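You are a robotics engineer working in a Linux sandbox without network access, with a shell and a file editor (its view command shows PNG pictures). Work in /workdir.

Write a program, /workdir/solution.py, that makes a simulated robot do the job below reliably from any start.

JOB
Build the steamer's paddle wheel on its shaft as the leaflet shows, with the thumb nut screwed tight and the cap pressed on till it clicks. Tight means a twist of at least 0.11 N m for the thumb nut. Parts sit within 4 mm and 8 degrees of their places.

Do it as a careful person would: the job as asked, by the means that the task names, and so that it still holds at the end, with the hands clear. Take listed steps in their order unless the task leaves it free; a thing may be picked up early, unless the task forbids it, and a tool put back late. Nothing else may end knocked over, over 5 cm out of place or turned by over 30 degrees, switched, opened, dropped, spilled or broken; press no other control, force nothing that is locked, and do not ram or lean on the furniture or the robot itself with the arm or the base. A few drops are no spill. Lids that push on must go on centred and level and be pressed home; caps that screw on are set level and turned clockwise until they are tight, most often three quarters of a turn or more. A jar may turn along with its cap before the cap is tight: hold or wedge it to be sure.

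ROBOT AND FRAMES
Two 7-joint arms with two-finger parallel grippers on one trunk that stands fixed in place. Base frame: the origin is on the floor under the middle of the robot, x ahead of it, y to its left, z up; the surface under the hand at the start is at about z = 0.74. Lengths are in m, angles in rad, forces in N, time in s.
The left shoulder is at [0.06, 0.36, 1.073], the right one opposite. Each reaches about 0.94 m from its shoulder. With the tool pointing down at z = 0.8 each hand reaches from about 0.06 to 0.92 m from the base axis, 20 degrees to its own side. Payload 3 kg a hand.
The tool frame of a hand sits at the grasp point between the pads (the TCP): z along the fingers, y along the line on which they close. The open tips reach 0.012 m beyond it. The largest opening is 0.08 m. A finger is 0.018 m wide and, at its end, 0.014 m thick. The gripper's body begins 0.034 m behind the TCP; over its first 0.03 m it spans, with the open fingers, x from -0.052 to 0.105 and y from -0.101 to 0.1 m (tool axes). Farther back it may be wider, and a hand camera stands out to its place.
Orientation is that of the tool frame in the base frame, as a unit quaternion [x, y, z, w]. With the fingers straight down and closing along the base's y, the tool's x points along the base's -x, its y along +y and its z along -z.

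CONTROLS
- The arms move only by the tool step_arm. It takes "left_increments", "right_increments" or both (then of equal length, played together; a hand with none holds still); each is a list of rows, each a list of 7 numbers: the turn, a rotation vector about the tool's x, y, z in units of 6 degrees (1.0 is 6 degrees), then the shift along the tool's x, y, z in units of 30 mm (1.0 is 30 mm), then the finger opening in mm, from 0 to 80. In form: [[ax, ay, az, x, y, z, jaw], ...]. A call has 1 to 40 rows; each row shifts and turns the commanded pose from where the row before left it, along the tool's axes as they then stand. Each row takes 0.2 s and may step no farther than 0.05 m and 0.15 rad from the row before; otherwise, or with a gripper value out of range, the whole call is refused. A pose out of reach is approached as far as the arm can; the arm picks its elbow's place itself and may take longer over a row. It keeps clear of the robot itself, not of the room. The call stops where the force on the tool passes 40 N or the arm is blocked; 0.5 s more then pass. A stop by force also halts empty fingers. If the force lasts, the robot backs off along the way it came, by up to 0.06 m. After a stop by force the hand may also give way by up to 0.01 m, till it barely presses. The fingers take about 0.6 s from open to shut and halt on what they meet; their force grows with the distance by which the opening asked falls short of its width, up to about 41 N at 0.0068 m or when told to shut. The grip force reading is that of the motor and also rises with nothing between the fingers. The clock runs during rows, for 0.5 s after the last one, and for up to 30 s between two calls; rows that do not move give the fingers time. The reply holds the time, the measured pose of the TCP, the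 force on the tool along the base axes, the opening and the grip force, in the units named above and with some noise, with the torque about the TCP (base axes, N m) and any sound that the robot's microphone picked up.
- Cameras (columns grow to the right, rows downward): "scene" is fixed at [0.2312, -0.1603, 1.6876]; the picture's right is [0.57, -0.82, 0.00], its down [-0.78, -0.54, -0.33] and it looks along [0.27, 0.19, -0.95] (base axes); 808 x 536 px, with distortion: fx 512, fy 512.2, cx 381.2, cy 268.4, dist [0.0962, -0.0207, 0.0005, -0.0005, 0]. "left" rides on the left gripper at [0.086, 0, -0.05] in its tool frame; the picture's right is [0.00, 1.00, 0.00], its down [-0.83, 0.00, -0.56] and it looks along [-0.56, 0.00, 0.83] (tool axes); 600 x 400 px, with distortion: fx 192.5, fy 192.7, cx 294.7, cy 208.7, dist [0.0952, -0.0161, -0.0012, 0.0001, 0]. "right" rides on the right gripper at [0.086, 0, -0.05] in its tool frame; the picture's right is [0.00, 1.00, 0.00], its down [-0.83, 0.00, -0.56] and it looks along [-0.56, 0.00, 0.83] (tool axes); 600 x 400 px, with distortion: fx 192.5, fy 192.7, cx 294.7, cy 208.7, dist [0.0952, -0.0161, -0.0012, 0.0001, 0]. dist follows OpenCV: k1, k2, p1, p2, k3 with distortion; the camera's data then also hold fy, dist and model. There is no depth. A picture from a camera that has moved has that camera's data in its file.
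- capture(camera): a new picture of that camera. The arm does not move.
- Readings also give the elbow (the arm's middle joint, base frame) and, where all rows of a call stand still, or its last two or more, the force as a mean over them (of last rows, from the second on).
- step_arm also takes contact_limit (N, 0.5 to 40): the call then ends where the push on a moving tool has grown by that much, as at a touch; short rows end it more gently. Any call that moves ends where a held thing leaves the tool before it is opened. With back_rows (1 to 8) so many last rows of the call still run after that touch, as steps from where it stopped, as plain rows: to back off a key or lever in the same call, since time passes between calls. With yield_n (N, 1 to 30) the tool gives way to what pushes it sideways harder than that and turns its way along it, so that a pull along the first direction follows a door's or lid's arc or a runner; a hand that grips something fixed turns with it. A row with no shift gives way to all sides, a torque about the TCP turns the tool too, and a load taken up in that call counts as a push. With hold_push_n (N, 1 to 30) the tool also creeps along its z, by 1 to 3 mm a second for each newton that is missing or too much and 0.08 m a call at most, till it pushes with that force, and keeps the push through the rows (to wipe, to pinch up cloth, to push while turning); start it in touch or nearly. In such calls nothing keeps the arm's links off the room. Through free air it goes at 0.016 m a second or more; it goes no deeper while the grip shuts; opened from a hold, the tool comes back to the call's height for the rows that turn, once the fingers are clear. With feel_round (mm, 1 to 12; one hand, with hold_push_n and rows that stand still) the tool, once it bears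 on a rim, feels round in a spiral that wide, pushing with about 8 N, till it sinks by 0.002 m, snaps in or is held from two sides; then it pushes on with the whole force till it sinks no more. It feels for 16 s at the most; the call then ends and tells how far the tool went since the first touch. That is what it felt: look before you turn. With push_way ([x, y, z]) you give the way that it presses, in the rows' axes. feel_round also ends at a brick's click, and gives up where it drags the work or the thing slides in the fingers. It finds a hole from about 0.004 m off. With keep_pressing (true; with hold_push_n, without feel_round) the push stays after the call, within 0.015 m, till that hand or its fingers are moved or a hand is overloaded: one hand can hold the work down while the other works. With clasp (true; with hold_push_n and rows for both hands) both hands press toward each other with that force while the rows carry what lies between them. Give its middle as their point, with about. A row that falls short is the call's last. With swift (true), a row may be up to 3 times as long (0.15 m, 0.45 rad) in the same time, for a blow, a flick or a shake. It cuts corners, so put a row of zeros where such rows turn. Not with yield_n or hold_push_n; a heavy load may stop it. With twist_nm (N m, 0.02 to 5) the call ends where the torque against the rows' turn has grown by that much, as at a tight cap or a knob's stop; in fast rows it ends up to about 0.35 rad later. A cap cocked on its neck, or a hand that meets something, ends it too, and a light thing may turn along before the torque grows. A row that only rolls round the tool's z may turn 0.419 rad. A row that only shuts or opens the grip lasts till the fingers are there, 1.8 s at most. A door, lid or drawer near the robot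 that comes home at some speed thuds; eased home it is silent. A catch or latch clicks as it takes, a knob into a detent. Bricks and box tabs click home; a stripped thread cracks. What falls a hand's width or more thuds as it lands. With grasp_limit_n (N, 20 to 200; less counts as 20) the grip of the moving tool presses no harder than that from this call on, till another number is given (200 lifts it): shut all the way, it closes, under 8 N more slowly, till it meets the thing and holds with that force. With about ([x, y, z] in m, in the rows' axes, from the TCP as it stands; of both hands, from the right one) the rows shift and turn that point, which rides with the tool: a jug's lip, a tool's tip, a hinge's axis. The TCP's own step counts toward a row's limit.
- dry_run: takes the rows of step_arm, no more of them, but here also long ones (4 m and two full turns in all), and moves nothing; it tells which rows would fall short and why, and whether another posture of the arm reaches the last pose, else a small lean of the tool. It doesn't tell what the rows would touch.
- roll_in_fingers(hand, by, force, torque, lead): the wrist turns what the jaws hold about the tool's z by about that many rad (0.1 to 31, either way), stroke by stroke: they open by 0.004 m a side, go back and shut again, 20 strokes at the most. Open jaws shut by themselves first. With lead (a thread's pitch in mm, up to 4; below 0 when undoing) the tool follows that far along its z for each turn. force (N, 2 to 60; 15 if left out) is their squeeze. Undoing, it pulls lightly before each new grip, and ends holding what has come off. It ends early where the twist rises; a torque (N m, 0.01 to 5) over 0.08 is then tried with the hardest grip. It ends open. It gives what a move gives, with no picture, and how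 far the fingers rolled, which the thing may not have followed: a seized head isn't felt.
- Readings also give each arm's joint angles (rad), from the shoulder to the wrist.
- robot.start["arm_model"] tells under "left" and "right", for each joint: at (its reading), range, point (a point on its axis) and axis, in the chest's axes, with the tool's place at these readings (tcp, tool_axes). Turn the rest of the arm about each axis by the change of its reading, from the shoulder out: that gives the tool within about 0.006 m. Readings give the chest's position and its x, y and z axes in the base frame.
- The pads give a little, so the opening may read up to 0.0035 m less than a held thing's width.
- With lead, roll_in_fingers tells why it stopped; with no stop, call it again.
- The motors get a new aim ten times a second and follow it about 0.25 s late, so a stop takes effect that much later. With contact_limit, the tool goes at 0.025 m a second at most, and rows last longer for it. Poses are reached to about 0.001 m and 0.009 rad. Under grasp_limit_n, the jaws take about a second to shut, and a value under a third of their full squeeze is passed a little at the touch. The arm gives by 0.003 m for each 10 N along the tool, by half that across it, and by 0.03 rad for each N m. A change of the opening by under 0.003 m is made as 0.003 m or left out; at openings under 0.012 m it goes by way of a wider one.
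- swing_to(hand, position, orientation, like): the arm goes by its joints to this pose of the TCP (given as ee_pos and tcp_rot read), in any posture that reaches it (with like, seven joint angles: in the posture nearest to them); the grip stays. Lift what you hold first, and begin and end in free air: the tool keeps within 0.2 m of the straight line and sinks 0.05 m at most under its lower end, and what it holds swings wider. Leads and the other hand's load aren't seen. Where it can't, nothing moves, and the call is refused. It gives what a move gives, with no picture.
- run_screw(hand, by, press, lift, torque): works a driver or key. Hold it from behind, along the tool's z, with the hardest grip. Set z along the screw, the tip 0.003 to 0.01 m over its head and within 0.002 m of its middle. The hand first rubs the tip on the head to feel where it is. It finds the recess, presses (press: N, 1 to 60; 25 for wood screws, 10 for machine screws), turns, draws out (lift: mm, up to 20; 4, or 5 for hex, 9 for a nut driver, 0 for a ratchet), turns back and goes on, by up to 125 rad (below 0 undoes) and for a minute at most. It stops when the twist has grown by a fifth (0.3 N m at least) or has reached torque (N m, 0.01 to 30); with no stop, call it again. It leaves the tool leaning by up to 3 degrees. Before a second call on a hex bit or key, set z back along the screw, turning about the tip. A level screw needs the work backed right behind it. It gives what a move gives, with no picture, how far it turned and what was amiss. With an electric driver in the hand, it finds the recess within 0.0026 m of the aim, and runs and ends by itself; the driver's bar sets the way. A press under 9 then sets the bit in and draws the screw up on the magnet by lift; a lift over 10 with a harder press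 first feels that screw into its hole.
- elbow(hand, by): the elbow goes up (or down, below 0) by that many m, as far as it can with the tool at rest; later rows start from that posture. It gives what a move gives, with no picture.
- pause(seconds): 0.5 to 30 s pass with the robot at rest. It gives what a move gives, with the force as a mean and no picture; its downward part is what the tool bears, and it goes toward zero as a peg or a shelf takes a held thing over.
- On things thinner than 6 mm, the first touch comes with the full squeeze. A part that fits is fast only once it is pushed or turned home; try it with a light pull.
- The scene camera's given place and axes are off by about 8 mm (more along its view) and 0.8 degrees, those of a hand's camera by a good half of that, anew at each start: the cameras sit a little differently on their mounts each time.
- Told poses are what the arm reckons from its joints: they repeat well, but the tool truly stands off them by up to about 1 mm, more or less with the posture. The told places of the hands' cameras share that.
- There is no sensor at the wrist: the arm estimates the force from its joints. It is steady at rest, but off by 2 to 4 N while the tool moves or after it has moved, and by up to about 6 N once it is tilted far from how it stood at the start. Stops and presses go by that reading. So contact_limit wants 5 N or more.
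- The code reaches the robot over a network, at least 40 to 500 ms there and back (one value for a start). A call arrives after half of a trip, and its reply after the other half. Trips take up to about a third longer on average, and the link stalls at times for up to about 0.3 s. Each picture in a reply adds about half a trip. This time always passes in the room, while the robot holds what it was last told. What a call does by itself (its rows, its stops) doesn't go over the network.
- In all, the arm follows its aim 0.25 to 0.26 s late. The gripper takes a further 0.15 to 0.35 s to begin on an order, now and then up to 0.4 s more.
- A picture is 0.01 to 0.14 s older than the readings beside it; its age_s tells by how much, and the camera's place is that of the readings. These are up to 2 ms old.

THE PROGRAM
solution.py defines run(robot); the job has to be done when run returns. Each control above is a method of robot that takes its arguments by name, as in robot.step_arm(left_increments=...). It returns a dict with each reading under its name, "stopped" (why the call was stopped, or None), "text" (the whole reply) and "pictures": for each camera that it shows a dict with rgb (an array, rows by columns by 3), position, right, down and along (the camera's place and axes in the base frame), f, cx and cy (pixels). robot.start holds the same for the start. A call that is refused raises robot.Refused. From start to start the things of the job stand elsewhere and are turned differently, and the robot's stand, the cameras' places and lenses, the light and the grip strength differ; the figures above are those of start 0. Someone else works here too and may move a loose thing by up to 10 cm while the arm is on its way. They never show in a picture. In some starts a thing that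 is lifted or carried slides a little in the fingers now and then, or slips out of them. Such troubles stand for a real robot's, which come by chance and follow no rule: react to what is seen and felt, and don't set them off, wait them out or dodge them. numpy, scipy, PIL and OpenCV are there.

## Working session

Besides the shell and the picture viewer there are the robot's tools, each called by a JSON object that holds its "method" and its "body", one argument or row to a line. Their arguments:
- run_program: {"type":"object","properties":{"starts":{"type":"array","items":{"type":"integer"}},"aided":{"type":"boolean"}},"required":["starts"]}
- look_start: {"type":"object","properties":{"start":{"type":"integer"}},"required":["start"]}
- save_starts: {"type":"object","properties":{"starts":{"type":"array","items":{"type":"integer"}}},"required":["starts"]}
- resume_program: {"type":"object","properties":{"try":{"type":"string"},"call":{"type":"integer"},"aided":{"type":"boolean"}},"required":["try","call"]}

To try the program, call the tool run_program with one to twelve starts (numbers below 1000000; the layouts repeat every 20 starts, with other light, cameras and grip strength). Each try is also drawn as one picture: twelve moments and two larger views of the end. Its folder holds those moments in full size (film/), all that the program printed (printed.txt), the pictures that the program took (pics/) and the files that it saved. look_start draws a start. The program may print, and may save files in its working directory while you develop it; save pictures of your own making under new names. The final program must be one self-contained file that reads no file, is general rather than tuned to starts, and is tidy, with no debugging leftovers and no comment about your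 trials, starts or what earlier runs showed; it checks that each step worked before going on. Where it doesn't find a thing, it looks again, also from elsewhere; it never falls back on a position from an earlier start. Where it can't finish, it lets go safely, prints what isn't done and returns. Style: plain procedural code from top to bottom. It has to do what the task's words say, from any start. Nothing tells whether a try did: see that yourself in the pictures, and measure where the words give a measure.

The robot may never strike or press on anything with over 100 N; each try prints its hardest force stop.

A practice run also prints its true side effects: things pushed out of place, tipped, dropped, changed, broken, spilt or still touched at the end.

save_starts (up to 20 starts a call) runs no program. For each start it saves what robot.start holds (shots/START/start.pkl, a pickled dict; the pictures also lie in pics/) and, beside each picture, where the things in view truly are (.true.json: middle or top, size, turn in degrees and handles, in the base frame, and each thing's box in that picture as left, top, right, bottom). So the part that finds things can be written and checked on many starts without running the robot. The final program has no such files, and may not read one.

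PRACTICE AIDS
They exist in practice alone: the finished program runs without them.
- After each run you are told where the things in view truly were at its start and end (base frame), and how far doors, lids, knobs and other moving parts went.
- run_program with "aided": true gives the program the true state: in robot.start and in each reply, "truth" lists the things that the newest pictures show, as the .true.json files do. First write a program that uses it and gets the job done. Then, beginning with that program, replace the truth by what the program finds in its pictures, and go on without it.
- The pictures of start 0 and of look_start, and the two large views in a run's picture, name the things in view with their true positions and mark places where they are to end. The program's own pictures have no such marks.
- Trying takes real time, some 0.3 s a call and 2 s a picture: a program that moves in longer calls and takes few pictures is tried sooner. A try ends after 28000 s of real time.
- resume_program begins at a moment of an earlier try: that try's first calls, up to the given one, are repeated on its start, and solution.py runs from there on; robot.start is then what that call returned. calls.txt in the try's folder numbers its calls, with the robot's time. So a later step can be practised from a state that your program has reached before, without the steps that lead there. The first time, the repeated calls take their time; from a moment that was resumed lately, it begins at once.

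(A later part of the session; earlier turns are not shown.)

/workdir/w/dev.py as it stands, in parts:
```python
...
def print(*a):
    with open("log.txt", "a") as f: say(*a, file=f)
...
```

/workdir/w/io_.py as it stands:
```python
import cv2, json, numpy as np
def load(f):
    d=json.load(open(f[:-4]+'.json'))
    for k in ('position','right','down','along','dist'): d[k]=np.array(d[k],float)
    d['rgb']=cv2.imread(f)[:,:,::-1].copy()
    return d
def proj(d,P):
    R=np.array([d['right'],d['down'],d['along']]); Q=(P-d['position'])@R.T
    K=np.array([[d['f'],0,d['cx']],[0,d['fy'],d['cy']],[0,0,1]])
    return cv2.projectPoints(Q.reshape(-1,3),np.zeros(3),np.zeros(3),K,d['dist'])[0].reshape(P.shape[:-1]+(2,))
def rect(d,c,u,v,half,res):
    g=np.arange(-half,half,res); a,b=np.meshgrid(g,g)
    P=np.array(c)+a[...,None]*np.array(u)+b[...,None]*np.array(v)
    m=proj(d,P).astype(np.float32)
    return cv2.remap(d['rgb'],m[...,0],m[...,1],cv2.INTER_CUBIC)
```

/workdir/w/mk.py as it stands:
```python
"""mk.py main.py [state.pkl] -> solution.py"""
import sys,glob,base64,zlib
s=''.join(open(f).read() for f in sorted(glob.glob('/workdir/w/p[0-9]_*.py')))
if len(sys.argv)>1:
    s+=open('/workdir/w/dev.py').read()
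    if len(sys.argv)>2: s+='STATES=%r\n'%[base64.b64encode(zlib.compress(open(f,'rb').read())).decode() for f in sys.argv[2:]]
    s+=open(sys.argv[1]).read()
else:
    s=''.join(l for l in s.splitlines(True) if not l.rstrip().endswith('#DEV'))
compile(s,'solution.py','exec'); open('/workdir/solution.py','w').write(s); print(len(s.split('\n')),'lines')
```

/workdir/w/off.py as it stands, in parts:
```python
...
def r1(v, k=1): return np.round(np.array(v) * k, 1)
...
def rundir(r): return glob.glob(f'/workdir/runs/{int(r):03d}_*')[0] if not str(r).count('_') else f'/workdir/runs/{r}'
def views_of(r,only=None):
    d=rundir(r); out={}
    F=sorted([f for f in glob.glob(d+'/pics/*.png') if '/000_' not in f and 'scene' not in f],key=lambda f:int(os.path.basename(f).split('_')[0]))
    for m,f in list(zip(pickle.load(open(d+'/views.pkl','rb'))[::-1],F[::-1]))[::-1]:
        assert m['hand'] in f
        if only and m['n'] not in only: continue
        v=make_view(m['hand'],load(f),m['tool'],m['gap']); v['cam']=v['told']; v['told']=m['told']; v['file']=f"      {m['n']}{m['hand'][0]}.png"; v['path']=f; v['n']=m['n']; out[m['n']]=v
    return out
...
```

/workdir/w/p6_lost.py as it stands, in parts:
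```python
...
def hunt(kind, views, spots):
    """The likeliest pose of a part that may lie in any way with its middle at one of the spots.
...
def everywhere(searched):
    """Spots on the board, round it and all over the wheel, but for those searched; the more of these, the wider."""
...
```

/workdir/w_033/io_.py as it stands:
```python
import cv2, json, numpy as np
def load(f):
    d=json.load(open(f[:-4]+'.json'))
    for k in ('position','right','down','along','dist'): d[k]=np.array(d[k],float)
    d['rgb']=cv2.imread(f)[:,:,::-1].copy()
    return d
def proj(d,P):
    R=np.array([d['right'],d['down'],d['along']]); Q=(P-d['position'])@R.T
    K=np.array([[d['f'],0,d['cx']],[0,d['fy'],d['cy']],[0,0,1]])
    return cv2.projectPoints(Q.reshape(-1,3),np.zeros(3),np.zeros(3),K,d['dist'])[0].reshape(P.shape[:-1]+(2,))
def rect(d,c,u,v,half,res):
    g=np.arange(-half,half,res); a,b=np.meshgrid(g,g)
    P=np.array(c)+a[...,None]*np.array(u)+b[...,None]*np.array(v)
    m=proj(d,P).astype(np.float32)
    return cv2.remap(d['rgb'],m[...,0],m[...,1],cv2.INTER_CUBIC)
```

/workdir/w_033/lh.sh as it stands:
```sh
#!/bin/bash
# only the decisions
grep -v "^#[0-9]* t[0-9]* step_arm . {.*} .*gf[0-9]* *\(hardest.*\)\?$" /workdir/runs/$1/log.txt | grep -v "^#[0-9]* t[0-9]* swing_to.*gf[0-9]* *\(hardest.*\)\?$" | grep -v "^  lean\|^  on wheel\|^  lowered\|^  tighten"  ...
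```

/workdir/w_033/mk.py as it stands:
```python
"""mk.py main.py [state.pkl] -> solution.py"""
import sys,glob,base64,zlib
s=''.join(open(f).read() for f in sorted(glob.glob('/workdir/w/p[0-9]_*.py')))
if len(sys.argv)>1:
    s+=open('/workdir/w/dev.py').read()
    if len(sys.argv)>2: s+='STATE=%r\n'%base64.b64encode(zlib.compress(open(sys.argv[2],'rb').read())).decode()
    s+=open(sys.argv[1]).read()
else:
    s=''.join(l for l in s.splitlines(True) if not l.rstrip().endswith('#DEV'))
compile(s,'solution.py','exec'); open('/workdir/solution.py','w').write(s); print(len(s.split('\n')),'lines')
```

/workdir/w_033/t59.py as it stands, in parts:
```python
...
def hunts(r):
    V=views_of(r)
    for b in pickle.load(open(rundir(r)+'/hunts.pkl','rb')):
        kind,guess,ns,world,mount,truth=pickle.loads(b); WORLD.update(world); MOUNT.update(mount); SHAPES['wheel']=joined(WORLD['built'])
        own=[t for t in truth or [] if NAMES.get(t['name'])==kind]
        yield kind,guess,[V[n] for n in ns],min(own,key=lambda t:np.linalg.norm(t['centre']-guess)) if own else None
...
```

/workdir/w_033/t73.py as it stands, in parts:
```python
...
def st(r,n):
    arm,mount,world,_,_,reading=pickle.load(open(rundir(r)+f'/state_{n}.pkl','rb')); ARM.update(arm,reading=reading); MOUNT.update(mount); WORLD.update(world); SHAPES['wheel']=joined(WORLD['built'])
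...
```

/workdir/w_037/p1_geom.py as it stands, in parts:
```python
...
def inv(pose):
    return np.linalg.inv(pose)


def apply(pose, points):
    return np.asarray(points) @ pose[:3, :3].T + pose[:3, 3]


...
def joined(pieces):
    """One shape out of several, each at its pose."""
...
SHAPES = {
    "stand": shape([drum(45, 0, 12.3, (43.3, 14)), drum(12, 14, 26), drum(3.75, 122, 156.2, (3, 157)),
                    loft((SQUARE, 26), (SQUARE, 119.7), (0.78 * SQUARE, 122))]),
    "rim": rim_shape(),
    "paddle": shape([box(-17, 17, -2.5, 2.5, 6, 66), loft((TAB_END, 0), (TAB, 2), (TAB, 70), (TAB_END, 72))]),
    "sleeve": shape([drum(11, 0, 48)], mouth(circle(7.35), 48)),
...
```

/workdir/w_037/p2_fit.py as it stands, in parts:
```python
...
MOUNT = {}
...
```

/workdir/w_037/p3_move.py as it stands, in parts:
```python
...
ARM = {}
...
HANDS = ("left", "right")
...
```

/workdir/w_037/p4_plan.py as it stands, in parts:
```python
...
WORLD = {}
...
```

```bash
cd /workdir/w; sed -n 381,720p p7_job.py; cat dev.py
```

```text
    note("set down", part["kind"], r1(upright / DEG), r1(lean / DEG), r1(min(costs)))  #DEV
    if np.isfinite(min(costs)):
        take_turn(hand)
        travel(hand, raised(poses[np.argmin(costs)][0], 0.02))
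    aim = ARM[hand]["aim"]
    glide(hand, raised(aim, BOARD_Z + hanging(hand, aim) - 0.004 - aim[2, 3]), pace=0.0012, contact_limit=5)
    let_go(hand)


def lower(part, seat, depth, enough):
    """Brings the held part over its seat, steering by pictures of both, and lowers its foot to that depth.

    If it bears on the shaft's shoulder, it is pushed harder, and one with a square hole is turned to and fro.
    If it bears on anything else, it is tried a little nearer and farther, as the camera judges that least well.
    """
    kind, hand, turn, high = part["kind"], part["hand"], plan_seat(part, seat), SHAFT_TIP + 0.03
    entry = seat[2, 3] + 6 * MM if kind == "paddle" else SHAFT_TIP
    stages = [(0.03, 0.035), (0.014, 0.01), (0.004, 0.005)][kind != "paddle":]
    pushes = [(7, 0), (14, 0)] + [(10, 5), (10, -5), (10, 10), (10, -10)] * (kind in ("rim", "pulley"))

    def over(height, nudge=0.0, more=0):
        pose = raised(seat_pose(seat, turn + more * DEG), height - seat[2, 3]) @ inv(part["pose"])
        return frame(nudge * unit(pose[:3, 0] * (1, 1, 0))) @ pose

    take_turn(hand)
    travel(hand, over(high))
    for nudge in np.array([0, 0, 1, -1, 2, -2]) * (1.2 if kind == "paddle" else 0.7) * MM:
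        views = []
        for height, pace in stages:
            aim_at_wheel(part, views)
            glide(hand, over(entry + height, nudge), pace=pace, contact_limit=8)
        for limit, more in pushes:
            if more:
                glide(hand, over(foot_height(part) + 2 * MM, nudge, more))
            glide(hand, over(depth, nudge, more), pace=0.0015, contact_limit=limit)
            note("lowered", kind, r1(foot_height(part), 1000), "of", r1(depth, 1000), "nudge", r1(nudge, 1000), more)  #DEV
            if not enough < foot_height(part) < entry - 3 * MM:
                break
        if foot_height(part) < enough and holding(part):
            return turn
        glide(hand, raised(ARM[hand]["aim"], high - foot_height(part)), pace=0.015)
    set_down(hand)
    raise Setback(f"the {kind} does not go on")


def height_over_seat(part, seat, turn, views):
    """How far over its seat the views show a part that was let go on the wheel; infinite if they do not show it."""
    kind, wheel = part["kind"], WORLD["wheel"]
    part["pose"] = seat_pose(seat, turn)
    if kind == "paddle":
        loosen(part, 0.3, 0.3, 0.3, 2, 0.5, 2)
    else:
        search(views, part, z=np.arange(-2, 82 if kind == "sleeve" else 34, 1.0), yaw=span(12 * (kind == "rim"), 1.5),
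               blocks=others(part))
        loosen(part, 1, 1, 2, 2, 2, 3 * (kind in ANGULAR))
    fit(views, [standing(wheel, views[0]["hand"]), part], others(part, wheel))
    offset = inv(seat_pose(seat, turn)) @ part["pose"]
    note("on wheel", sm(offset), r1(part["match"] * 100))  #DEV
    if part["match"] < 0.5:
        return np.inf
    if not built("rim"):
        wheel["pose"] = wheel["pose"] @ frame(yaw=yaw_of(offset))
    return offset[2, 3]


def seated(part, seat, turn, hand):
    """Whether the part that was let go sits in its place; if it does not seem to, it is looked at from two sides."""
    height = height_over_seat(part, seat, turn, [look(hand)])
    if height > 2.5 * MM:
        middle = apply(seat_pose(seat), middle_of(part["kind"]))
        views = [view_from(hand, middle, 0.2, yaw * DEG, 0) for yaw in (-50, 50)]
        height = height_over_seat(part, seat, turn, views) if sight(views, WORLD["wheel"], reach=2) else np.inf
    if np.isinf(height):
        raise Setback(f"the {part['kind']} is not seen on the wheel")
    return height < 2.5 * MM


def build_in(part, seat):
    WORLD["things"] = [thing for thing in WORLD["things"] if thing is not part]
    WORLD["built"].append((part["kind"], seat))
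    SHAPES["wheel"] = joined(WORLD["built"])


def leaning(slot, lean):
    """A paddle that leans sideways in its slot."""
    return item("paddle", seat_pose(slot) @ twist([0, 0, 5 * MM, lean, 0, 0]) @ frame((0, 0, -5 * MM)))


def lean_in(slot, views):
    """How far the paddle in this slot is seen to lean, and how clearly it is seen."""
    blocks = [(SHAPES[kind], seat_pose(seat)) for kind, seat in WORLD["built"] if not np.allclose(seat, slot)]
    score, lean = max((search(views, leaning(slot, lean), blocks=blocks).max(), lean) for lean in span(9, 1.5) * DEG)
    note("lean", r1(lean / DEG), r1(score, 100))  #DEV
    return lean, score


def doubtful_slots(felt):
    """Looks down on the wheel from two sides for paddles that lean or are not seen well, and are yet to be felt."""
    hand, wheel = ARM["busy"], WORLD["wheel"]
    views = [view_from(hand, apply(wheel["pose"], (0, 0, 0.09)), 0.21, yaw * DEG, -22 * DEG) for yaw in (-45, 45)]
    if not sight(views, wheel):
        raise Setback("the stand is not where it was")
    seen = [lean_in(slot, views) for slot in SLOTS]
    return [n for n, (lean, score) in enumerate(seen) if felt.count(n) < (2 if abs(lean) > 4 * DEG else score < 0.17)]


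def right_paddle(slot):
    """Takes the paddle in this slot between the fingers and sets it upright. If they feel none, it counts as lost."""
    hand, there = "right", True

    def grip(lean=0.0):
        upright = seat_pose(slot) @ top_hold("paddle", np.pi, LEAN)
        return frame(apply(leaning(slot, lean)["pose"], (0, 0, 0.064)) - upright[:3, 3]) @ upright

    take_turn(hand)
    travel(hand, raised(grip(), 0.035), jaw=16)
    views = [look(hand)]
    if not sight(views, WORLD["wheel"]):
        raise Setback("the stand is not where it was")
    astride = grip(lean_in(slot, views)[0])
    glide(hand, raised(astride, 0.024), pace=0.008)
    if not glide(hand, astride, pace=0.004, contact_limit=6):
        glide(hand, grip(), pace=0.002)
        glide(hand, jaw=0)
        there = gap_of(hand) > 1.5 * MM
        note("felt", gap_of(hand))  #DEV
        glide(hand, jaw=14)
    glide(hand, raised(ARM[hand]["aim"], 0.035), pace=0.01)
    if not there:
        WORLD["built"] = [(kind, seat) for kind, seat in WORLD["built"] if not np.allclose(seat, slot)]
        WORLD["things"].append(item("paddle", frame()))
        SHAPES["wheel"] = joined(WORLD["built"])
        raise Setback("a paddle is out of its slot")


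def right_paddles():
    """Sees that all paddles stand upright in their slots, so that the top rim meets all their tabs."""
    felt = []
    while wanted := doubtful_slots(felt):
        felt.append(next_slot("right", wanted))
        right_paddle(SLOTS[felt[-1]])


def screw_down(nut):
    """Runs the nut down its thread till the wrist feels the twist rise, and turns it on with the hardest grip.

    It is tight when it takes the stand round with it, or when the twist has risen at once three times running.
    """
    hand, wheel, points, stops = nut["hand"], WORLD["wheel"], obstacles(WORLD["wheel"]), 0
    grip = apply(wheel["pose"], (0, 0, (SEAT["nut"] + GRIP["nut"][0]) * MM))
    yaw = yaw_of(ARM[hand]["aim"]) + np.pi
    yaw += min(span(90, 15) * DEG, key=lambda turn: abs(turn) + max(
        effort(hand, pointing(grip, yaw + turn + more * DEG), 40, points) for more in (-40, 0, 40)))
    glide(hand, jaw=40)
    glide(hand, pointing(grip + (0, 0, foot_height(nut) - SEAT["nut"] * MM), yaw))
    for _ in range(9):
        reply = call("roll_in_fingers", hand, by=25, lead=1.25, force=15, torque=0.16)
        if not reply["stopped"]:
            stops = 0
            continue
        note([k for k in reply if not k.startswith(("left", "right"))])  #DEV
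        stops, before = stops + (reply.get("fingers rolled", 0) < 1), wheel["pose"]
        glide(hand, pointing(grip, yaw + 20 * DEG), jaw=40)
        glide(hand, jaw=0)
        for turn in (5, -10, -25):
            glide(hand, pointing(grip, yaw + turn * DEG))
            sight([look(hand)], wheel, reach=1, turn=16)
            note("tighten", turn, r1(yaw_of(inv(before) @ wheel["pose"]) / DEG))  #DEV
            if yaw_of(inv(before) @ wheel["pose"]) < -7 * DEG or stops == 3:
                return
    let_go(hand)
    raise Unfinished("the thumb nut does not come tight")


def press_home(cap):
    """Pushes the cap down the shaft, harder each time, till it is heard to click."""
    hand = cap["hand"]
    for limit in (12, 20, 30):
        glide(hand, raised(ARM[hand]["aim"], -0.012), pace=0.002, contact_limit=limit)
        note("cap", limit, r1(foot_height(cap), 1000))  #DEV
        if any(word in ARM["reading"]["text"] for word in ("snap", "click")):
            return
    raise Setback("the cap does not click")


def retrieve(part, hand, hold):
    """Picks up a fallen part: a paddle so that it can go straight on, any other to stand it on the board again."""
    pick(part, hand, hold)
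    if part["kind"] != "paddle":
        regroup()
    elif hold["aside"]:
        hand_over(part)


def fit_next():
    """The leaflet's next step: takes the part, sets it in its place and sees that it sits there."""
    name = steps_left()[0]
    kind = name.split()[-1]
    free = [n for n, slot in enumerate(SLOTS) if not any(np.allclose(slot, seat) for seat in built("paddle"))]
    seats = [SLOTS[n] for n in free] if kind == "paddle" else [frame((0, 0, SEAT[name] * MM))]
    part = ARM["left"]["load"] or ARM["right"]["load"]
    if part:
        hand = part["hand"]
    else:
        parts = [thing for thing in WORLD["things"] if thing["kind"] == kind]
        for part, seat in product(parts, seats):
            offset = inv(seat_pose(seat)) @ part["pose"]
            if kind != "cap" and np.linalg.norm(offset[:3, 3]) < 2.5 * MM and tilt_of(offset) < 10 * DEG:
                return build_in(part, seat)
        if kind == "rim":
            parts = [min(parts, key=lambda part: np.linalg.norm((part["pose"] - WORLD["wheel"]["pose"])[:2, 3]))]
        part, hand, hold = plan_grasp(parts)
        if "drag" in hold:
            return drag(part, hand, hold)
        if part["fallen"]:
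            return retrieve(part, hand, hold)
        if name == "top rim":
            right_paddles()
    seat = SLOTS[next_slot(hand, free)] if kind == "paddle" else seats[0]
    if not part["hand"]:
        pick(part, hand, hold)
    turn = lower(part, seat, *np.array(DEPTH[kind]) * MM)
    if kind == "nut":
        screw_down(part)
    if kind == "cap":
        press_home(part)
    let_go(hand)
    if kind == "cap" or seated(part, seat, turn, hand):
        build_in(part, seat)
    elif kind == "nut":
        raise Unfinished("the thumb nut jams before it is down")
    else:
        print(f"The {name} has caught above its place and is taken off again.")
        part["fallen"] = True


# ---------------------------------------------------------------- the job

STEPS = ["rim", "sleeve"] + ["paddle"] * 8 + ["top rim", "pulley", "collar", "nut", "cap"]


def steps_left():
    return STEPS[len(WORLD["built"]) - 1:]


def take_stock():
    WORLD.update(things=[], leaflet=frame((0.88, 0, BOARD_Z)), built=[("stand", np.eye(4))])
    WORLD.update(wall=0.5, shifted=np.zeros(3), tours=0)
    SHAPES["wheel"] = joined(WORLD["built"])
    views = survey()
    parts = [item(kind, frame()) for kind in ("wheel", "rim", "rim", "sleeve", "pulley", "nut", "collar", "cap")]
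    WORLD.update(things=WORLD["things"] + parts, wheel=parts[0])
    locate_all(parts, views)


def free_hand(hand, keep):
    """Opens fingers that have lost their load, and sets down a load that is not to be kept."""
    part = ARM[hand]["load"]
    if part and not holding(part):
        part.update(pose=frame(), hand=None)
        ARM[hand]["load"] = None
    elif part and not keep:
        set_down(hand)
    if not ARM[hand]["load"] and ARM[hand]["jaw"] == 0:
        glide(hand, jaw=min(80, gap_of(hand) / MM + 14))


def regroup():
    """Looks where the things are now. A hand keeps its load only if that can go on the wheel as it is held."""
    for hand in HANDS:
        part = ARM[hand]["load"]
        free_hand(hand, part and not part["hold"]["aside"] and (part["kind"] == "paddle" or not part["fallen"]))
    wheel = WORLD["wheel"]
    views = locate_all([wheel])
    if not (ARM["left"]["load"] or ARM["right"]["load"]):
        lost = [thing for thing in loose_things()
                if thing is not wheel and ("tried" in thing or not unmoved(thing, views))]
        note("lost", [thing["kind"] for thing in lost])  #DEV
        for thing in lost:
            thing.pop("place", None)
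            thing["pose"] = frame()
        for thing in lost:
            track_down(thing, views)


def persist(step):
    """Does a step, and after each setback does it anew."""
    for attempt in range(7):
        try:
            if attempt:
                regroup()
            return step()
        except (Setback, ARM["robot"].Refused) as setback:
            print(f"Setback: {setback}.")
            say(f"#{DEV['n']} Setback: {setback}."); save(f"sb{DEV['n']}")  #DEV
    raise Unfinished("one setback followed another")


def put_back():
    """Returns the stand to where it stood, if it had to be shifted far."""
    if np.linalg.norm(WORLD["shifted"]) > 0.03:
        move_wheel(frame(-WORLD["shifted"]) @ WORLD["wheel"]["pose"])


def stand_back():
    """Sets down whatever is still held, and lifts both hands clear."""
    for hand in HANDS:
        try:
            free_hand(hand, keep=False)
            glide(hand, raised(ARM[hand]["aim"], max(0, FREE_Z + 0.05 - ARM[hand]["aim"][2, 3])))
        except (Setback, ARM["robot"].Refused) as trouble:
            print(f"The {hand} hand is not clear: {trouble}.")


def run(robot):
    wake(robot)
    try:
        take_stock()
        for _ in range(3 * len(STEPS)):
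            if steps_left():
                persist(fit_next)
        persist(put_back)
    except (Unfinished, Setback, robot.Refused) as trouble:
        print(f"Stopped: {trouble}.")
    stand_back()
    print(f"Not fitted: {', '.join(steps_left())}." if steps_left() else "The paddle wheel is built.")


# ======================= DEV HARNESS
import pickle, time, base64, zlib, sys
np.set_printoptions(suppress=True, linewidth=220)
DEV = {"n": 0, "truth": {}, "views": [], "loud": 1}
NAMES = {'wheel shaft stand': 'stand', 'wheel rim': 'rim', 'spacer sleeve': 'sleeve', 'paddle board': 'paddle',
         'belt pulley': 'pulley', 'thrust collar': 'collar', 'thumb nut': 'nut', 'shaft cap': 'cap'}
say = print
def print(*a):
    with open("log.txt", "a") as f: say(*a, file=f)
def sm(T): return np.round(untwist(T) / np.repeat([MM, DEG], 3), 1)
def r1(v, k=1): return np.round(np.array(v) * k, 1)
class Spy:
    def __init__(s, robot): s.r = robot; s.start = robot.start; s.Refused = robot.Refused
    def __getattr__(s, name):
        def f(**kw):
            DEV["n"] += 1; t = time.time()
            r = getattr(s.r, name)(**kw)
            DEV["last"] = r.get("truth") or DEV.get("last")
            hand = kw.get("hand") or kw.get("camera") or [k for k in kw if k.endswith("increments")][0].split("_")[0]
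            if name != "capture":
                known = ("time_s", "left_", "right_", "chest", "left joints allow", "right joints allow")
                extra = [l for l in r["text"].split("\n") if l.strip() and not l.strip().startswith(known) and l.strip() != r["stopped"]]
                opts = {k: v for k, v in kw.items() if not k.endswith("increments") and k not in ("hand", "position", "orientation", "like")}
                if opts or extra or r["stopped"] or DEV["loud"] > 1:
                    print(f"#{DEV['n']} t{r['time_s']:.0f} {name} {hand[0]} {opts} p{r1(r[hand + '_ee_pos'], 1000)} F{r1(r[hand + '_contact_force'])} Tz{r[hand + '_ft_torque'][2]:.2f} gap{r[hand + '_finger_gap'] * 1000:.1f} gf{r[hand + '_gripper_force']:.0f}", (r["stopped"] or "")[:75], *extra)
            return r
        return f
_look, _fit = look, fit
def look(hand):
    v = _look(hand); v["n"] = DEV["n"]
    DEV["views"].append({k: v[k] for k in ("n", "hand", "told", "tool", "gap")})
    pickle.dump(DEV["views"], open("views.pkl", "wb"))
    audit(v)
    return v
def fit(views, things, blocks=(), **kw):
    before = [t["pose"].copy() for t in things]
    _fit(views, things, blocks, **kw)
    if not DEV["loud"] or sys._getframe(1).f_code.co_name == "hunt": return
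    DEV.setdefault("fits", []).append({"views": [(v["n"], v["slack"], v["bias"]) for v in views], "before": before, "things": [dict(t) for t in things], "built": list(WORLD.get("built", [])), "mount": dict(MOUNT), "kw": kw,
        "blocks": [([k for k in SHAPES if SHAPES[k] is b][0], p) for b, p in blocks]})
    pickle.dump(DEV["fits"], open("fits.pkl", "wb"))
    if DEV["loud"] > 0.5: print(f" fit{len(DEV['fits']) - 1}", [v["n"] for v in views][-3:], *[f"| {t['kind']} {'in ' + str(sm(t['pose'] @ twist([0,0,0,0,np.pi,0]))) if t['hand'] else str(r1(t['pose'][:3, 3], 1000)) + f' y{yaw_of(t['pose']) / DEG:.1f}'} d{sm(inv(b) @ t['pose'])} m{t['match']:.2f} n{t['seen']:.0f}" for t, b in list(zip(things, before))[:3]])
def save(name):
    arm = {k: v for k, v in ARM.items() if k not in ("robot", "reading")}
    pickle.dump((arm, MOUNT, WORLD, DEV["n"], DEV["views"], {k: v for k, v in ARM["reading"].items() if k != "pictures"}), open(f"state_{name}.pkl", "wb"))
    print(f"== saved {name} at call {DEV['n']} t{ARM['reading']['time_s']:.0f}")
def restore(robot):
    arm, mount, world, DEV["n"], DEV["views"], reading = min((pickle.loads(zlib.decompress(base64.b64decode(s))) for s in STATES), key=lambda s: sum(np.abs(np.subtract(s[5][h + '_ee_pos'], robot.start[h + '_ee_pos'])).sum() for h in HANDS) + abs(s[5]['time_s'] - robot.start['time_s']) * 1e-3)
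    ARM.update(arm, robot=Spy(robot), reading=reading); MOUNT.update(mount); WORLD.update(world)
    SHAPES["wheel"] = joined(WORLD["built"])
def note(*a): print(" ", *a)
def truth(kind):
    return [(r1(t["centre"], 1000).tolist(), t["yaw"], t["tilt"]) for t in DEV["last"] or [] if NAMES.get(t["name"]) == kind]
def part_of(kind): return [p for p in WORLD["things"] if p["kind"] == kind][0]
MID = {"wheel": 78.5, "rim": 9, "sleeve": 24, "paddle": 36, "pulley": 6, "collar": 5, "nut": 7, "cap": 7.5}
def audit(v):
    if not WORLD.get("wheel") or not DEV.get("last"): return
    mine = [(t["kind"], (tool_of(t["hand"]) if t["hand"] else np.eye(4)) @ t["pose"], bool(t["hand"])) for t in WORLD["things"] if t["kind"] in MID]
    mine += [(k, WORLD["wheel"]["pose"] @ s, False) for k, s in WORLD["built"][1:]]
    for t in DEV["last"]:
        k = NAMES.get(t["name"], "").replace("stand", "wheel")
        own = [(np.array(t["centre"]) - apply(p, (0, 0, MID[k] * MM)), h) for kk, p, h in mine if kk == k]
        if not own: continue
        d, h = min(own, key=lambda o: np.linalg.norm(o[0]))
        key = (k, tuple(np.round(np.array(t["centre"]) / 0.006)))
        if (np.linalg.norm(d[:3 if h else 2]) > (2.8 if h else 5) * MM or t["tilt"] > (1 if h else 2)) and key not in DEV.setdefault("told", set()):
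            DEV["told"].add(key); print(f"  TRUTH #{DEV['n']} {k}{' held' * h} at {r1(t['centre'], 1000)} off {r1(d, 1000)} tilt {t['tilt']}")
def twist_now(hand): return r1([ARM["robot"].r.pause(seconds=1)[hand + "_ft_torque"][2] for _ in "ab"], 100) + 0 * DEV.update(n=DEV["n"] + 2).__sizeof__()
def near_truth(part):
    own = [t for t in DEV.get("last") or [] if NAMES.get(t["name"]) == part["kind"]]
    if not own: return "no truth"
    t = min(own, key=lambda t: np.linalg.norm(t["centre"] - part["middle"])); return f"truth off {r1(t['centre'] - part['middle'], 1000)} tilt {t['tilt']}"
def keep_hunt(kind, guess, close):
    DEV.setdefault("hunts", []).append(pickle.dumps((kind, guess, [v["n"] for v in close], WORLD, MOUNT, DEV.get("last")))); pickle.dump(DEV["hunts"], open("hunts.pkl", "wb"))
def drop_at(hand, goal, share):
    """carry toward the goal and open the fingers on the way"""
    start = ARM[hand]["aim"]; top = raised(start, max(0, FREE_Z + hanging(hand, start) - start[2, 3]))
    part = ARM[hand]["load"]
    if share < 0: glide(hand, raised(top, share * 0.12), pace=0.045)
    else:
        glide(hand, top, pace=0.045); glide(hand, frame((goal - top[:3, 3]) * (share, share, 0)) @ top)
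    at = tool_of(hand) @ part["pose"]
    glide(hand, jaw=GRIP[part["kind"]][1] + 6, rest=2)
    part.update(pose=at, hand=None); ARM[hand]["load"] = None
    return at
```

```bash
cd /workdir/w; python3 mk.py; ls /workdir/runs | tail -30; grep -h -A1 "roll_in_fingers" /workdir/runs/038_start707/log.txt | cut -c1-420 | head -12; cat lh.sh; cat t73.py; cat off.py
```

```text
1849 lines
033_start533
033_start534
033_start538
034_start538
035_start538
036_start529
037_start600
037_start601
037_start602
037_start603
037_start604
037_start605
037_start606
037_start607
037_start608
037_start609
037_start610
037_start611
038_start700
038_start701
038_start702
038_start703
038_start705
038_start707
038_start708
038_start712
038_start714
038_start715
038_start717
038_start719
#636 t1375 roll_in_fingers r {'by': 25, 'lead': 1.25, 'force': 15, 'torque': 0.16} p[464.5  79.2 903.4] F[-0.6  0.1 -0.2] Tz-0.10 gap40.6 gf0  stops so far: 1, the hardest at 40 N fingers rolled: 19.024 strokes: 7
#637 t1440 roll_in_fingers r {'by': 25, 'lead': 1.25, 'force': 15, 'torque': 0.16} p[464.4  79.3 900.7] F[ 0.4 -1.4 -0.1] Tz-0.16 gap40.6 gf0  stops so far: 1, the hardest at 40 N fingers rolled: 15.708 strokes: 6
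#638 t1466 roll_in_fingers r {'by': 25, 'lead': 1.25, 'force': 15, 'torque': 0.16} p[465.5  78.7 900.3] F[ 0.   0.  -1.1] Tz-0.11 gap40.3 gf0 the twist at the wrist rose to the torque asked for stops so far: 1, the hardest at 40 N fingers rolled: 2.374 strokes: 3 stopped: the twist at the wrist rose to the torque asked for
  ['stopped', 'text', 'time_s', 'chest position', 'chest axes', 'stops so far', 'fingers rolled', 'strokes', 'truth', 'pictures']
#!/bin/bash
# only the decisions
grep -v "^#[0-9]* t[0-9]* step_arm . {.*} .*gf[0-9]* *\(hardest.*\| *stops so far.*\)\?$" /workdir/runs/$1/log.txt | grep -v "^#[0-9]* t[0-9]* swing_to.*gf[0-9]* *\(hardest.*\| *stops so far.*\)\?$" | grep -v "^  lean\|^  on wheel\|^  lowered\|^  tighten" | sed 's/ hardest press.*//' | cut -c1-${2:-150}
from off import *
def st(r,n):
    arm,mount,world,_,_,reading=pickle.load(open(rundir(r)+f'/state_{n}.pkl','rb')); ARM.update(arm,reading=reading); MOUNT.update(mount); WORLD.update(world); SHAPES['wheel']=joined(WORLD['built'])
if __name__=='__main__':
    st('031_start414','sb403'); R=ARM['reading']
    for h in HANDS: print(h,R[h+'_joint angles'],R[h+'_elbow'],R[h+'_ee_pos'],r1(apply(tool_of(h),(0,0,-.2)),1000))
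    p=forward('right',np.array([1.1,0.8,0,1.4,-1,.8,-1.4]))[0]; print(r1(p[:3,3],1000),r1(apply(p,(0,0,-.2)),1000)); print(r1(ARM['right']['point'],1000), ARM['right']['range'])
"""offline access to a run"""
import sys,os,glob,pickle,time,json; sys.path.insert(0,'/workdir/w')
for _f in sorted(glob.glob('/workdir/w/p[0-9]_*.py')): exec(open(_f).read())
from io_ import load
DEV={}
def note(*a): pass
def keep_hunt(*a): pass
def near_truth(*a): pass
def r1(v, k=1): return np.round(np.array(v) * k, 1)
_s=open('/workdir/w/vis.py').read(); exec(_s[_s.index('def draw('):])
def rundir(r): return glob.glob(f'/workdir/runs/{int(r):03d}_*')[0] if not str(r).count('_') else f'/workdir/runs/{r}'
def views_of(r,only=None):
    d=rundir(r); out={}
    F=sorted([f for f in glob.glob(d+'/pics/*.png') if '/000_' not in f and 'scene' not in f],key=lambda f:int(os.path.basename(f).split('_')[0]))
    for m,f in list(zip(pickle.load(open(d+'/views.pkl','rb'))[::-1],F[::-1]))[::-1]:
        assert m['hand'] in f
        if only and m['n'] not in only: continue
        v=make_view(m['hand'],load(f),m['tool'],m['gap']); v['cam']=v['told']; v['told']=m['told']; v['file']=f"      {m['n']}{m['hand'][0]}.png"; v['path']=f; v['n']=m['n']; out[m['n']]=v
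    return out
def redo(r,k,V=None):
    V=V or views_of(r); f=pickle.load(open(rundir(r)+'/fits.pkl','rb'))[k]
    MOUNT.clear(); MOUNT.update(f['mount'])
    if f['built']: SHAPES['wheel']=joined(f['built'])
    vs=[dict(V[n],slack=s,bias=b) for n,s,b in f['views']]
    return vs,f['things'],[(SHAPES[k],p) for k,p in f['blocks']],f
def mounts(): return [sm(EYE@MOUNT[h]@inv(EYE)) for h in HANDS if h in MOUNT]
NAMES = {'wheel shaft stand': 'stand', 'wheel rim': 'rim', 'spacer sleeve': 'sleeve', 'paddle board': 'paddle',
         'belt pulley': 'pulley', 'thrust collar': 'collar', 'thumb nut': 'nut', 'shaft cap': 'cap'}
def true_things(start):
    out=[]
    for f in sorted(glob.glob(f'/workdir/shots/{start%20}/pics/*.true.json')):
        for t in json.load(open(f))['things']:
            k=NAMES.get(t['name'])
            if k and not any(np.linalg.norm(o['pose'][:2,3]-t['centre'][:2])<0.004 for o in out):
                out.append(item(k,frame((*t['centre'][:2],t['foot_top_z'][0]),t['yaw']*DEG)))
    return out
def probe_views(d):
    out=[]
    for f in sorted(glob.glob(f'/workdir/runs/{d}/pics/*.png')):
        if '/000_' in f: continue
        hand=f.split('_')[-1][:-4]; v=make_view(hand,load(f)); v['tool']=v['told']@inv(EYE); v['file']=f; out.append(v)
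    return out
```

```bash
cd /workdir/w; grep -n -B12 -A8 "row 1 steps" /workdir/runs/038_start700/log.txt | cut -c1-260; grep -n "row 1 steps" /workdir/runs/038_start700/printed.txt | cut -c1-400
```

```text
144-#279 t529 step_arm r {'contact_limit': 12} p[ 553.9  -92.2 1085. ] F[-0.6  1.  -1.2] Tz0.07 gap17.8 gf0 
145-#281 t531 step_arm r {'contact_limit': 12} p[ 507.   -37.1 1068.1] F[-0.3  0.6  0.1] Tz0.14 gap17.8 gf0 
146-  TRUTH #282 paddle held at [ 493.   30. 1034.] off [-0.  -0.7  0.7] tilt 117
147-  TRUTH #282 paddle at [ 585. -167.  759.] off [ 31.2  -1.2 -15.3] tilt 90
148-#283 t533 step_arm r {'contact_limit': 8} p[ 502.4   -7.8 1053.1] F[-1.   1.1 -1.9] Tz0.08 gap17.8 gf0 
149-#284 t534 step_arm r {'contact_limit': 8} p[ 499.     7.4 1044.6] F[-0.9 -0.7 -1.2] Tz0.08 gap17.8 gf0 
150-  move wheel left [0. 0. 0.] -90.0
151-#290 t544 step_arm r {'contact_limit': 12} p[ 369.2 -479.9 1050.1] F[ 1.6  2.1 -0.1] Tz0.04 gap4.8 gf30 
152-#292 t550 step_arm l {'contact_limit': 12} p[502.3   5.2 941.3] F[ 0.8  0.8 -0.5] Tz0.03 gap21.5 gf0 
153-  TRUTH #293 paddle held at [ 362. -480. 1025.] off [ 2.1 -0.2  1.2] tilt 161
154-#294 t554 step_arm l {'contact_limit': 8} p[502.7   5.1 896.6] F[ 0.9 -0.4 -0.1] Tz0.12 gap21.5 gf0 
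155-#305 t570 step_arm l {'contact_limit': 12} p[ 370.5  419.9 1049.8] F[-0.1 -0.2 -0.5] Tz0.02 gap21.5 gf0 
156:Setback: row 1 steps farther than a row can; nothing moved.
157-== saved sb307 at call 307 t570
158-#309 t574 step_arm l {'contact_limit': 12} p[569.5 187.4 953.9] F[ 2.6 -2.8 -1.4] Tz-0.29 gap79.5 gf0 
159-#312 t577 step_arm l {'contact_limit': 12} p[478.5 108.2 944.6] F[ 0.2  0.9 -1.8] Tz0.00 gap79.5 gf0 
160-#315 t580 step_arm l {'contact_limit': 12} p[521.8 212.3 952. ] F[-1.1 -1.7  1.4] Tz-0.06 gap79.5 gf0 
161-#318 t594 step_arm l {'contact_limit': 12} p[ 370.1  421.3 1050.2] F[ 0.3 -0.2 -0.4] Tz0.01 gap79.5 gf0 
162-#320 t598 step_arm r {'contact_limit': 12} p[ 550.     4.5 1000.8] F[-0.7 -0.7  0.1] Tz0.05 gap4.8 gf30 
163-  TRUTH #321 paddle held at [549.   5. 975.] off [-2.1  0.6  2.2] tilt 179
164-#322 t605 step_arm r {'contact_limit': 8} p[551.7   4.9 875.3] F[-0.1  1.1  0.9] Tz0.29 gap4.8 gf30 
3:#307 Setback: row 1 steps farther than a row can; nothing moved.
```

```bash
cd /workdir/w; grep -n "^30[3-9]\|^ *30[3-9]" /workdir/runs/038_start700/calls.txt | cut -c1-500; cat > t84.py <<'E'
from t73 import *
st('038_start700','sb307'); R=ARM['reading']
for h in HANDS: print(h,R[h+'_joint angles'],R[h+'_ee_pos'],R[h+'_tcp_rot']); print(np.round(ARM[h]['aim'],3)); print(ARM[h]['load'] and np.round(ARM[h]['load']['pose'],3))
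E
python3 t84.py
```

```text
303:303 566.2 s step_arm
304:304 568.7 s swing_to
305:305 569.5 s step_arm
306:306 570.2 s step_arm
307:307 572.9 s swing_to
308:308 574.2 s step_arm
309:309 574.2 s capture
left [-0.202, -0.731, 0.014, 2.787, 0.005, 1.086, -0.194] [0.3705, 0.4199, 1.0498] [-0.001, 1.0, 0.002, -0.001]
[[-1.    -0.001 -0.001  0.37 ]
 [-0.001  1.     0.002  0.42 ]
 [ 0.001  0.002 -1.     1.05 ]
 [ 0.     0.     0.     1.   ]]
None
right [-0.374, -0.672, 0.003, 2.751, 0.003, 1.061, -0.38] [0.3695, -0.4798, 1.05] [-0.003, 1.0, 0.001, 0.001]
[[-1.    -0.005  0.001  0.37 ]
 [-0.005  1.     0.002 -0.48 ]
 [-0.002  0.001 -1.     1.05 ]
 [ 0.     0.     0.     1.   ]]
[[ 0.95   0.002 -0.311  0.021]
 [ 0.002 -1.    -0.     0.   ]
 [-0.311 -0.001 -0.95   0.061]
 [ 0.     0.     0.     1.   ]]
```

```bash
cd /workdir/w; cat t80.py; echo ------; cat t82.py; echo -----; cat t83.py; nproc; for r in 702 715 705 703 708; do echo "== $r"; ./lh.sh 038_start$r 190 | grep -A30 "DROP" | tail -14; done
```

```text
"""all recorded close hunts, anew"""
from off import *
from multiprocessing import Pool
def jobs():
    out=[]
    for f in sorted(glob.glob('/workdir/runs/0[2-9]*/hunts.pkl')):
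        r=f.split('/')[3]
        if r<'023' or r[9:]=='417': continue
        H=pickle.load(open(f,'rb'))
        for i,h in enumerate(H):
            kind,guess,ns,W,M,last=pickle.loads(h)
            own=[t for t in last or [] if NAMES.get(t['name'])==kind]
            known=[apply(t['pose'],middle_of(kind)) for t in W['things'] if t['kind']==kind]+[apply(W['wheel']['pose']@s,middle_of(kind)) for k,s in W['built'] if k==kind]
            own=[t for t in own if t['tilt']>20 or all(np.linalg.norm(k-t['centre'])>0.012 for k in known)]
            t=min(own,key=lambda t:np.linalg.norm(t['centre']-guess)) if own else None
            out.append((r,i,t))
    return out
def one(j):
    r,i,t=j; kind,guess,ns,W,M,last=pickle.loads(pickle.load(open(rundir(r)+'/hunts.pkl','rb'))[i])
    WORLD.clear(); WORLD.update(W); MOUNT.clear(); MOUNT.update(M); SHAPES['wheel']=joined(W['built'])
    V=views_of(r,ns); t0=time.time()
    p=hunt(kind,[V[n] for n in ns],guess+lattice(*[span(0.028,0.004)]*3))
    inside=t is not None and np.abs(t['centre']-guess).max()<0.03
    return f"{r[:3]}/{r[9:]}#{i} {kind} {'IN ' if inside else 'out'} s{p['score']*100:.0f} m{p['match']*100:.0f} n{p['seen']:.0f} tilt {tilt_of(p['pose'])/DEG:.0f}/{t and t['tilt']} err {t and r1(np.linalg.norm(t['centre']-p['middle']),1000)} {time.time()-t0:.0f}s"
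if __name__=='__main__':
    J=[j for j in jobs() if len(sys.argv)<2 or any(a in j[0] for a in sys.argv[1:])]
    with Pool(2) as P:
        for s in P.imap(one,J): print(s,flush=True)
------
from t73 import *
for r,s,lo in (('033_start538','sb196',196),('033_start529','sb115',115),('033_start527','sb290',290),('033_start527','sb81',81),('033_start532','sb221',221)):
    st(r,s); ns=[v['n'] for v in pickle.load(open(rundir(r)+'/views.pkl','rb')) if v['n']>lo][:6]
    V=list(views_of(r,ns).values()); w=WORLD['wheel']
    V.sort(key=lambda v:np.linalg.norm(camera_of(v)[:3,3]-apply(w['pose'],(0,0,.09)))); V=V[:2]
    print(r,r1([np.linalg.norm(camera_of(v)[:3,3]-apply(w['pose'],(0,0,.09))) for v in V],1000),sight(V,w),end=' ')
    for slot in SLOTS:
        rest=[(k,x) for k,x in WORLD['built'] if not np.allclose(x,slot)]
        blocks=[(SHAPES[k],seat_pose(x)) for k,x in rest]; L=span(9,1.5)*DEG
        sc=[search(V,leaning(slot,l),blocks=blocks).max() for l in L]
        print(('IN' if len(rest)<len(WORLD['built']) else 'no')+f' {max(sc)*100:.0f}',end=', ')
    print()
-----
from t73 import *
st('033_start522','10'); ns=[v['n'] for v in pickle.load(open(rundir('033_start522')+'/views.pkl','rb'))]
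import re
L=open(rundir('033_start522')+'/log.txt').read(); n=int(re.search(r'saved 10 at call (\d+)',L).group(1))
V=list(views_of('033_start522',[k for k in ns if k>n][:2]).values())
def view_from(*a): return V.pop(0)
import off; off.view_from=view_from; off.note=print
print(doubtful_slots([]))
2
== 702
== saved 8 at call 361 t715
  grasp paddle right 11.2 False 5 [395.1 144.5 814.5  23.5  -6.9 147.9]
  move wheel left [0. 0. 0.] -90.0
  TRUTH #376 paddle held at [ 361. -480. 1023.] off [-0.6 -0.2 -0.9] tilt 18
== saved 9 at call 399 t786
  grasp paddle right 51.5 False 0 [ 385.5 -244.1  785.8   -4.7   17.6   29.8]
  drag [35.8 35.8] -58.4
#403 t803 step_arm r {'contact_limit': 5} p[ 385.9 -243.8  803. ] F[ 1.  -1.2  1.8] Tz0.23 gap0.0 gf32 stopped in row 6 (right hand): the force on the tool changed by as much as 
  pressed [0.8, -1.4, 6.8]
  dragged [0.5, -0.4, 2.6] 0.0
  TRUTH #411 paddle at [ 399. -249.  759.] off [17.3 -2.6 -6.4] tilt 90
  lost ['paddle']
  hunted paddle [ 284.4 -249.2  790. ] [ 252.6 -221.7  768.2] 78.6 [41.8 57.1] truth off [146.4 -27.3  -9.2] tilt 90
== saved end at call 441 t888
== 715
#103 DROP paddle -0.16
Setback: the paddle has left the fingers.
== saved sb106 at call 106 t190
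  TRUTH #110 paddle at [ 629. -144.  759.] off [ 27.5 -30.2 -27.8] tilt 90
  lost ['paddle']
  hunted paddle [ 393.5 -147.4  784.9] [ 371.3 -134.   818.5] 88.4 [26.2 60.4] truth off [109.7  23.  -31.5] tilt 0
== saved end at call 140 t276
== 705
  grasp paddle right 0.3 False 5 [495.7 -26.5 815.1  14.1 -14.1  89.2]
  move wheel right [0. 0. 0.] -135.0
== saved 8 at call 306 t622
  grasp paddle right 0.6 False 5 [435.7 -98.5 815.1  14.1 -14.1  89.2]
== saved 9 at call 328 t661
  grasp paddle right 0.5 False 5 [435.7 -26.5 815.1  14.1 -14.1  89.2]
#339 t682 step_arm r {} p[ 649.2  111.5 1004.4] F[ 1.8 -0.4 -0.9] Tz0.02 gap10.6 gf0  heard: thud
#341 DROP paddle 0.81
Setback: the paddle has left the fingers.
== saved sb343 at call 343 t688
  TRUTH #347 paddle at [629. 128. 798.] off [-31.1 -18.3 -13.7] tilt 90
  lost ['paddle']
  hunted paddle [355.2 -81.1 800.4] [319.3 -75.1 808. ] 90.2 [24.1 47.1] truth off [262.7 179.1   3. ] tilt 0
== saved end at call 377 t774
== 703
== saved 8 at call 250 t468
  grasp paddle right 0.3 False 5 [ 535.2 -226.6  814.9   14.1  -14.1   89.2]
  move wheel right [0. 0. 0.] -90.0
#273 t508 step_arm r {} p[ 618.6  -26.8 1001.7] F[-0.1  0.6 -1.7] Tz-0.19 gap10.6 gf0  heard: thud
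#275 DROP paddle 0.95
Setback: the paddle has left the fingers.
== saved sb277 at call 277 t514
  TRUTH #281 paddle at [660. -21. 769.] off [ 60.7  38.5 -41.6] tilt 122
  lost ['paddle', 'paddle', 'nut']
  TRUTH #303 nut at [652. -26. 756.] off [652. -26. 749.] tilt 0
  hunted paddle [660.9 -22.2 768.6] [660.7 -22.4 770.6] 56.0 [101.4  83.2] truth off [-0.7  1.4 -1.6] tilt 122
  hunted paddle [612.3 -96.9 751.5] [612.5 -97.  752.2] 91.2 [85.7 79.7] truth off [-0.5  1.  -1.2] tilt 90
  hunted nut [675.2 -18.6 759. ] [653.5 -32.1 763.5] 94.6 [13.9 46. ] truth off [-1.5  6.1 -7.5] tilt 0
== saved end at call 335 t691
== 708
#75 DROP sleeve 0.97
Setback: the sleeve has left the fingers.
== saved sb77 at call 77 t146
  TRUTH #83 sleeve at [524. 158. 817.] off [524. 158. 793.] tilt 0
  lost ['sleeve']
  hunted sleeve [719.2 -76.3 759. ] [738.6 -84.2 787.3] 98.2 [ 9.8 51.3] truth off [-214.6  242.2   29.7] tilt 0
== saved end at call 113 t224
```

```bash
cd /workdir/w; cat > t85.py <<'E'
"""global guesses, one after another"""
from off import *
import off,re
from multiprocessing import Pool
def one(j):
    r,i,true=j; kind,guess,ns,W,M,last=pickle.loads(pickle.load(open(rundir(r)+'/hunts.pkl','rb'))[i])
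    WORLD.clear(); WORLD.update(W); MOUNT.clear(); MOUNT.update(M); SHAPES['wheel']=joined(W['built'])
    L=open(rundir(r)+'/log.txt').read(); alln=[v['n'] for v in pickle.load(open(rundir(r)+'/views.pkl','rb'))]
    H=[pickle.loads(h)[2] for h in pickle.load(open(rundir(r)+'/hunts.pkl','rb'))]; closes={n for h in H for n in h}
    tour=[n for n in alln if n<ns[0] and n not in closes][-6:]
    V=views_of(r,tour+ns); views=[V[n] for n in tour]; searched=[]; out=f"{r} {kind} tour {tour}"
    for k in range(4):
        t0=time.time(); p=hunt(kind,views,everywhere(searched)); searched.append(p['middle'])
        e=np.linalg.norm(p['middle']-np.array(true)/1000)
        out+=f"\n   {r1(p['middle'],1000)} board {r1(apply(inv(W['board']['pose']),p['middle']),1000)} s{p['score']*100:.0f} m{p['match']*100:.0f} n{p['seen']:.0f} err {e*1000:.0f} {time.time()-t0:.0f}s"
        if e<0.025: break
    return out
J=[('038_start702',-1,(399,-249,759)),('038_start715',-1,(629,-144,759)),('038_start705',-1,(629,128,798)),('038_start708',-1,(524,158,817)),('038_start703',-1,(652,-26,756))]
if __name__=='__main__':
    with Pool(2) as P:
        for s in P.imap(one,[j for j in J if len(sys.argv)<2 or any(a in j[0] for a in sys.argv[1:])]): print(s,flush=True)
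E
time python3 t85.py
```

```text
038_start702 paddle tour [411, 414, 417, 422, 425, 428]
   [ 284.6 -246.7  790.3] board [-161.9 -231.1   41.4] s49 m70 n554 err 119 35s
   [ 267.6 -256.6  769. ] board [-177.8 -242.8   20. ] s58 m62 n378 err 132 25s
   [ 260.4 -278.5  759.1] board [-182.7 -265.3   10.1] s52 m63 n302 err 142 21s
   [ 259.3 -233.9  758.6] board [-188.5 -221.1    9.6] s57 m58 n445 err 141 25s
038_start715 paddle tour [110, 113, 116, 121, 124, 127]
   [ 388.3 -125.6  783. ] board [-173.  -204.7   34.2] s46 m57 n479 err 243 26s
   [ 385.1 -102.6  779.9] board [-176.6 -181.7   31.1] s43 m67 n519 err 248 28s
   [ 373.7 -133.3  765.8] board [-187.6 -212.6   17. ] s55 m69 n489 err 256 26s
   [ 361.5 -170.9  758.3] board [-199.2 -250.4    9.5] s55 m67 n395 err 269 25s
038_start705 paddle tour [347, 350, 353, 358, 361, 364]
   [355.6 -83.5 798.6] board [-160.1 -247.    49.7] s39 m61 n394 err 346 22s
   [334.8 -62.9 794.6] board [-180.9 -226.4   45.7] s50 m57 n398 err 351 19s
   [319.5 114.6 770.8] board [-196.2  -48.9   21.9] s48 m51 n527 err 311 19s
   [314.8 -65.4 777.1] board [-200.9 -228.9   28.2] s60 m57 n390 err 370 21s
038_start708 sleeve tour [83, 86, 89, 94, 97, 100]
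   [523.6 158.3 817.1] board [-92.4  -6.5  68.6] s37 m95 n556 err 1 27s
038_start703 nut tour [281, 284, 287, 292, 295, 298]
   [648.9 -28.5 802.7] board [33.7  8.1 53.9] s14 m43 n274 err 47 21s
   [ 834.9 -156.7  783. ] board [ 219.7 -120.1   34.3] s14 m55 n318 err 226 18s
   [ 443.7 -492.6  789.5] board [-171.5 -456.    40.7] s12 m66 n84 err 512 19s
   [415.3 -16.3 756.6] board [-199.9   20.3    7.8] s17 m48 n242 err 237 16s
real	3m28.259s
user	5m22.572s
sys	0m2.330s
```

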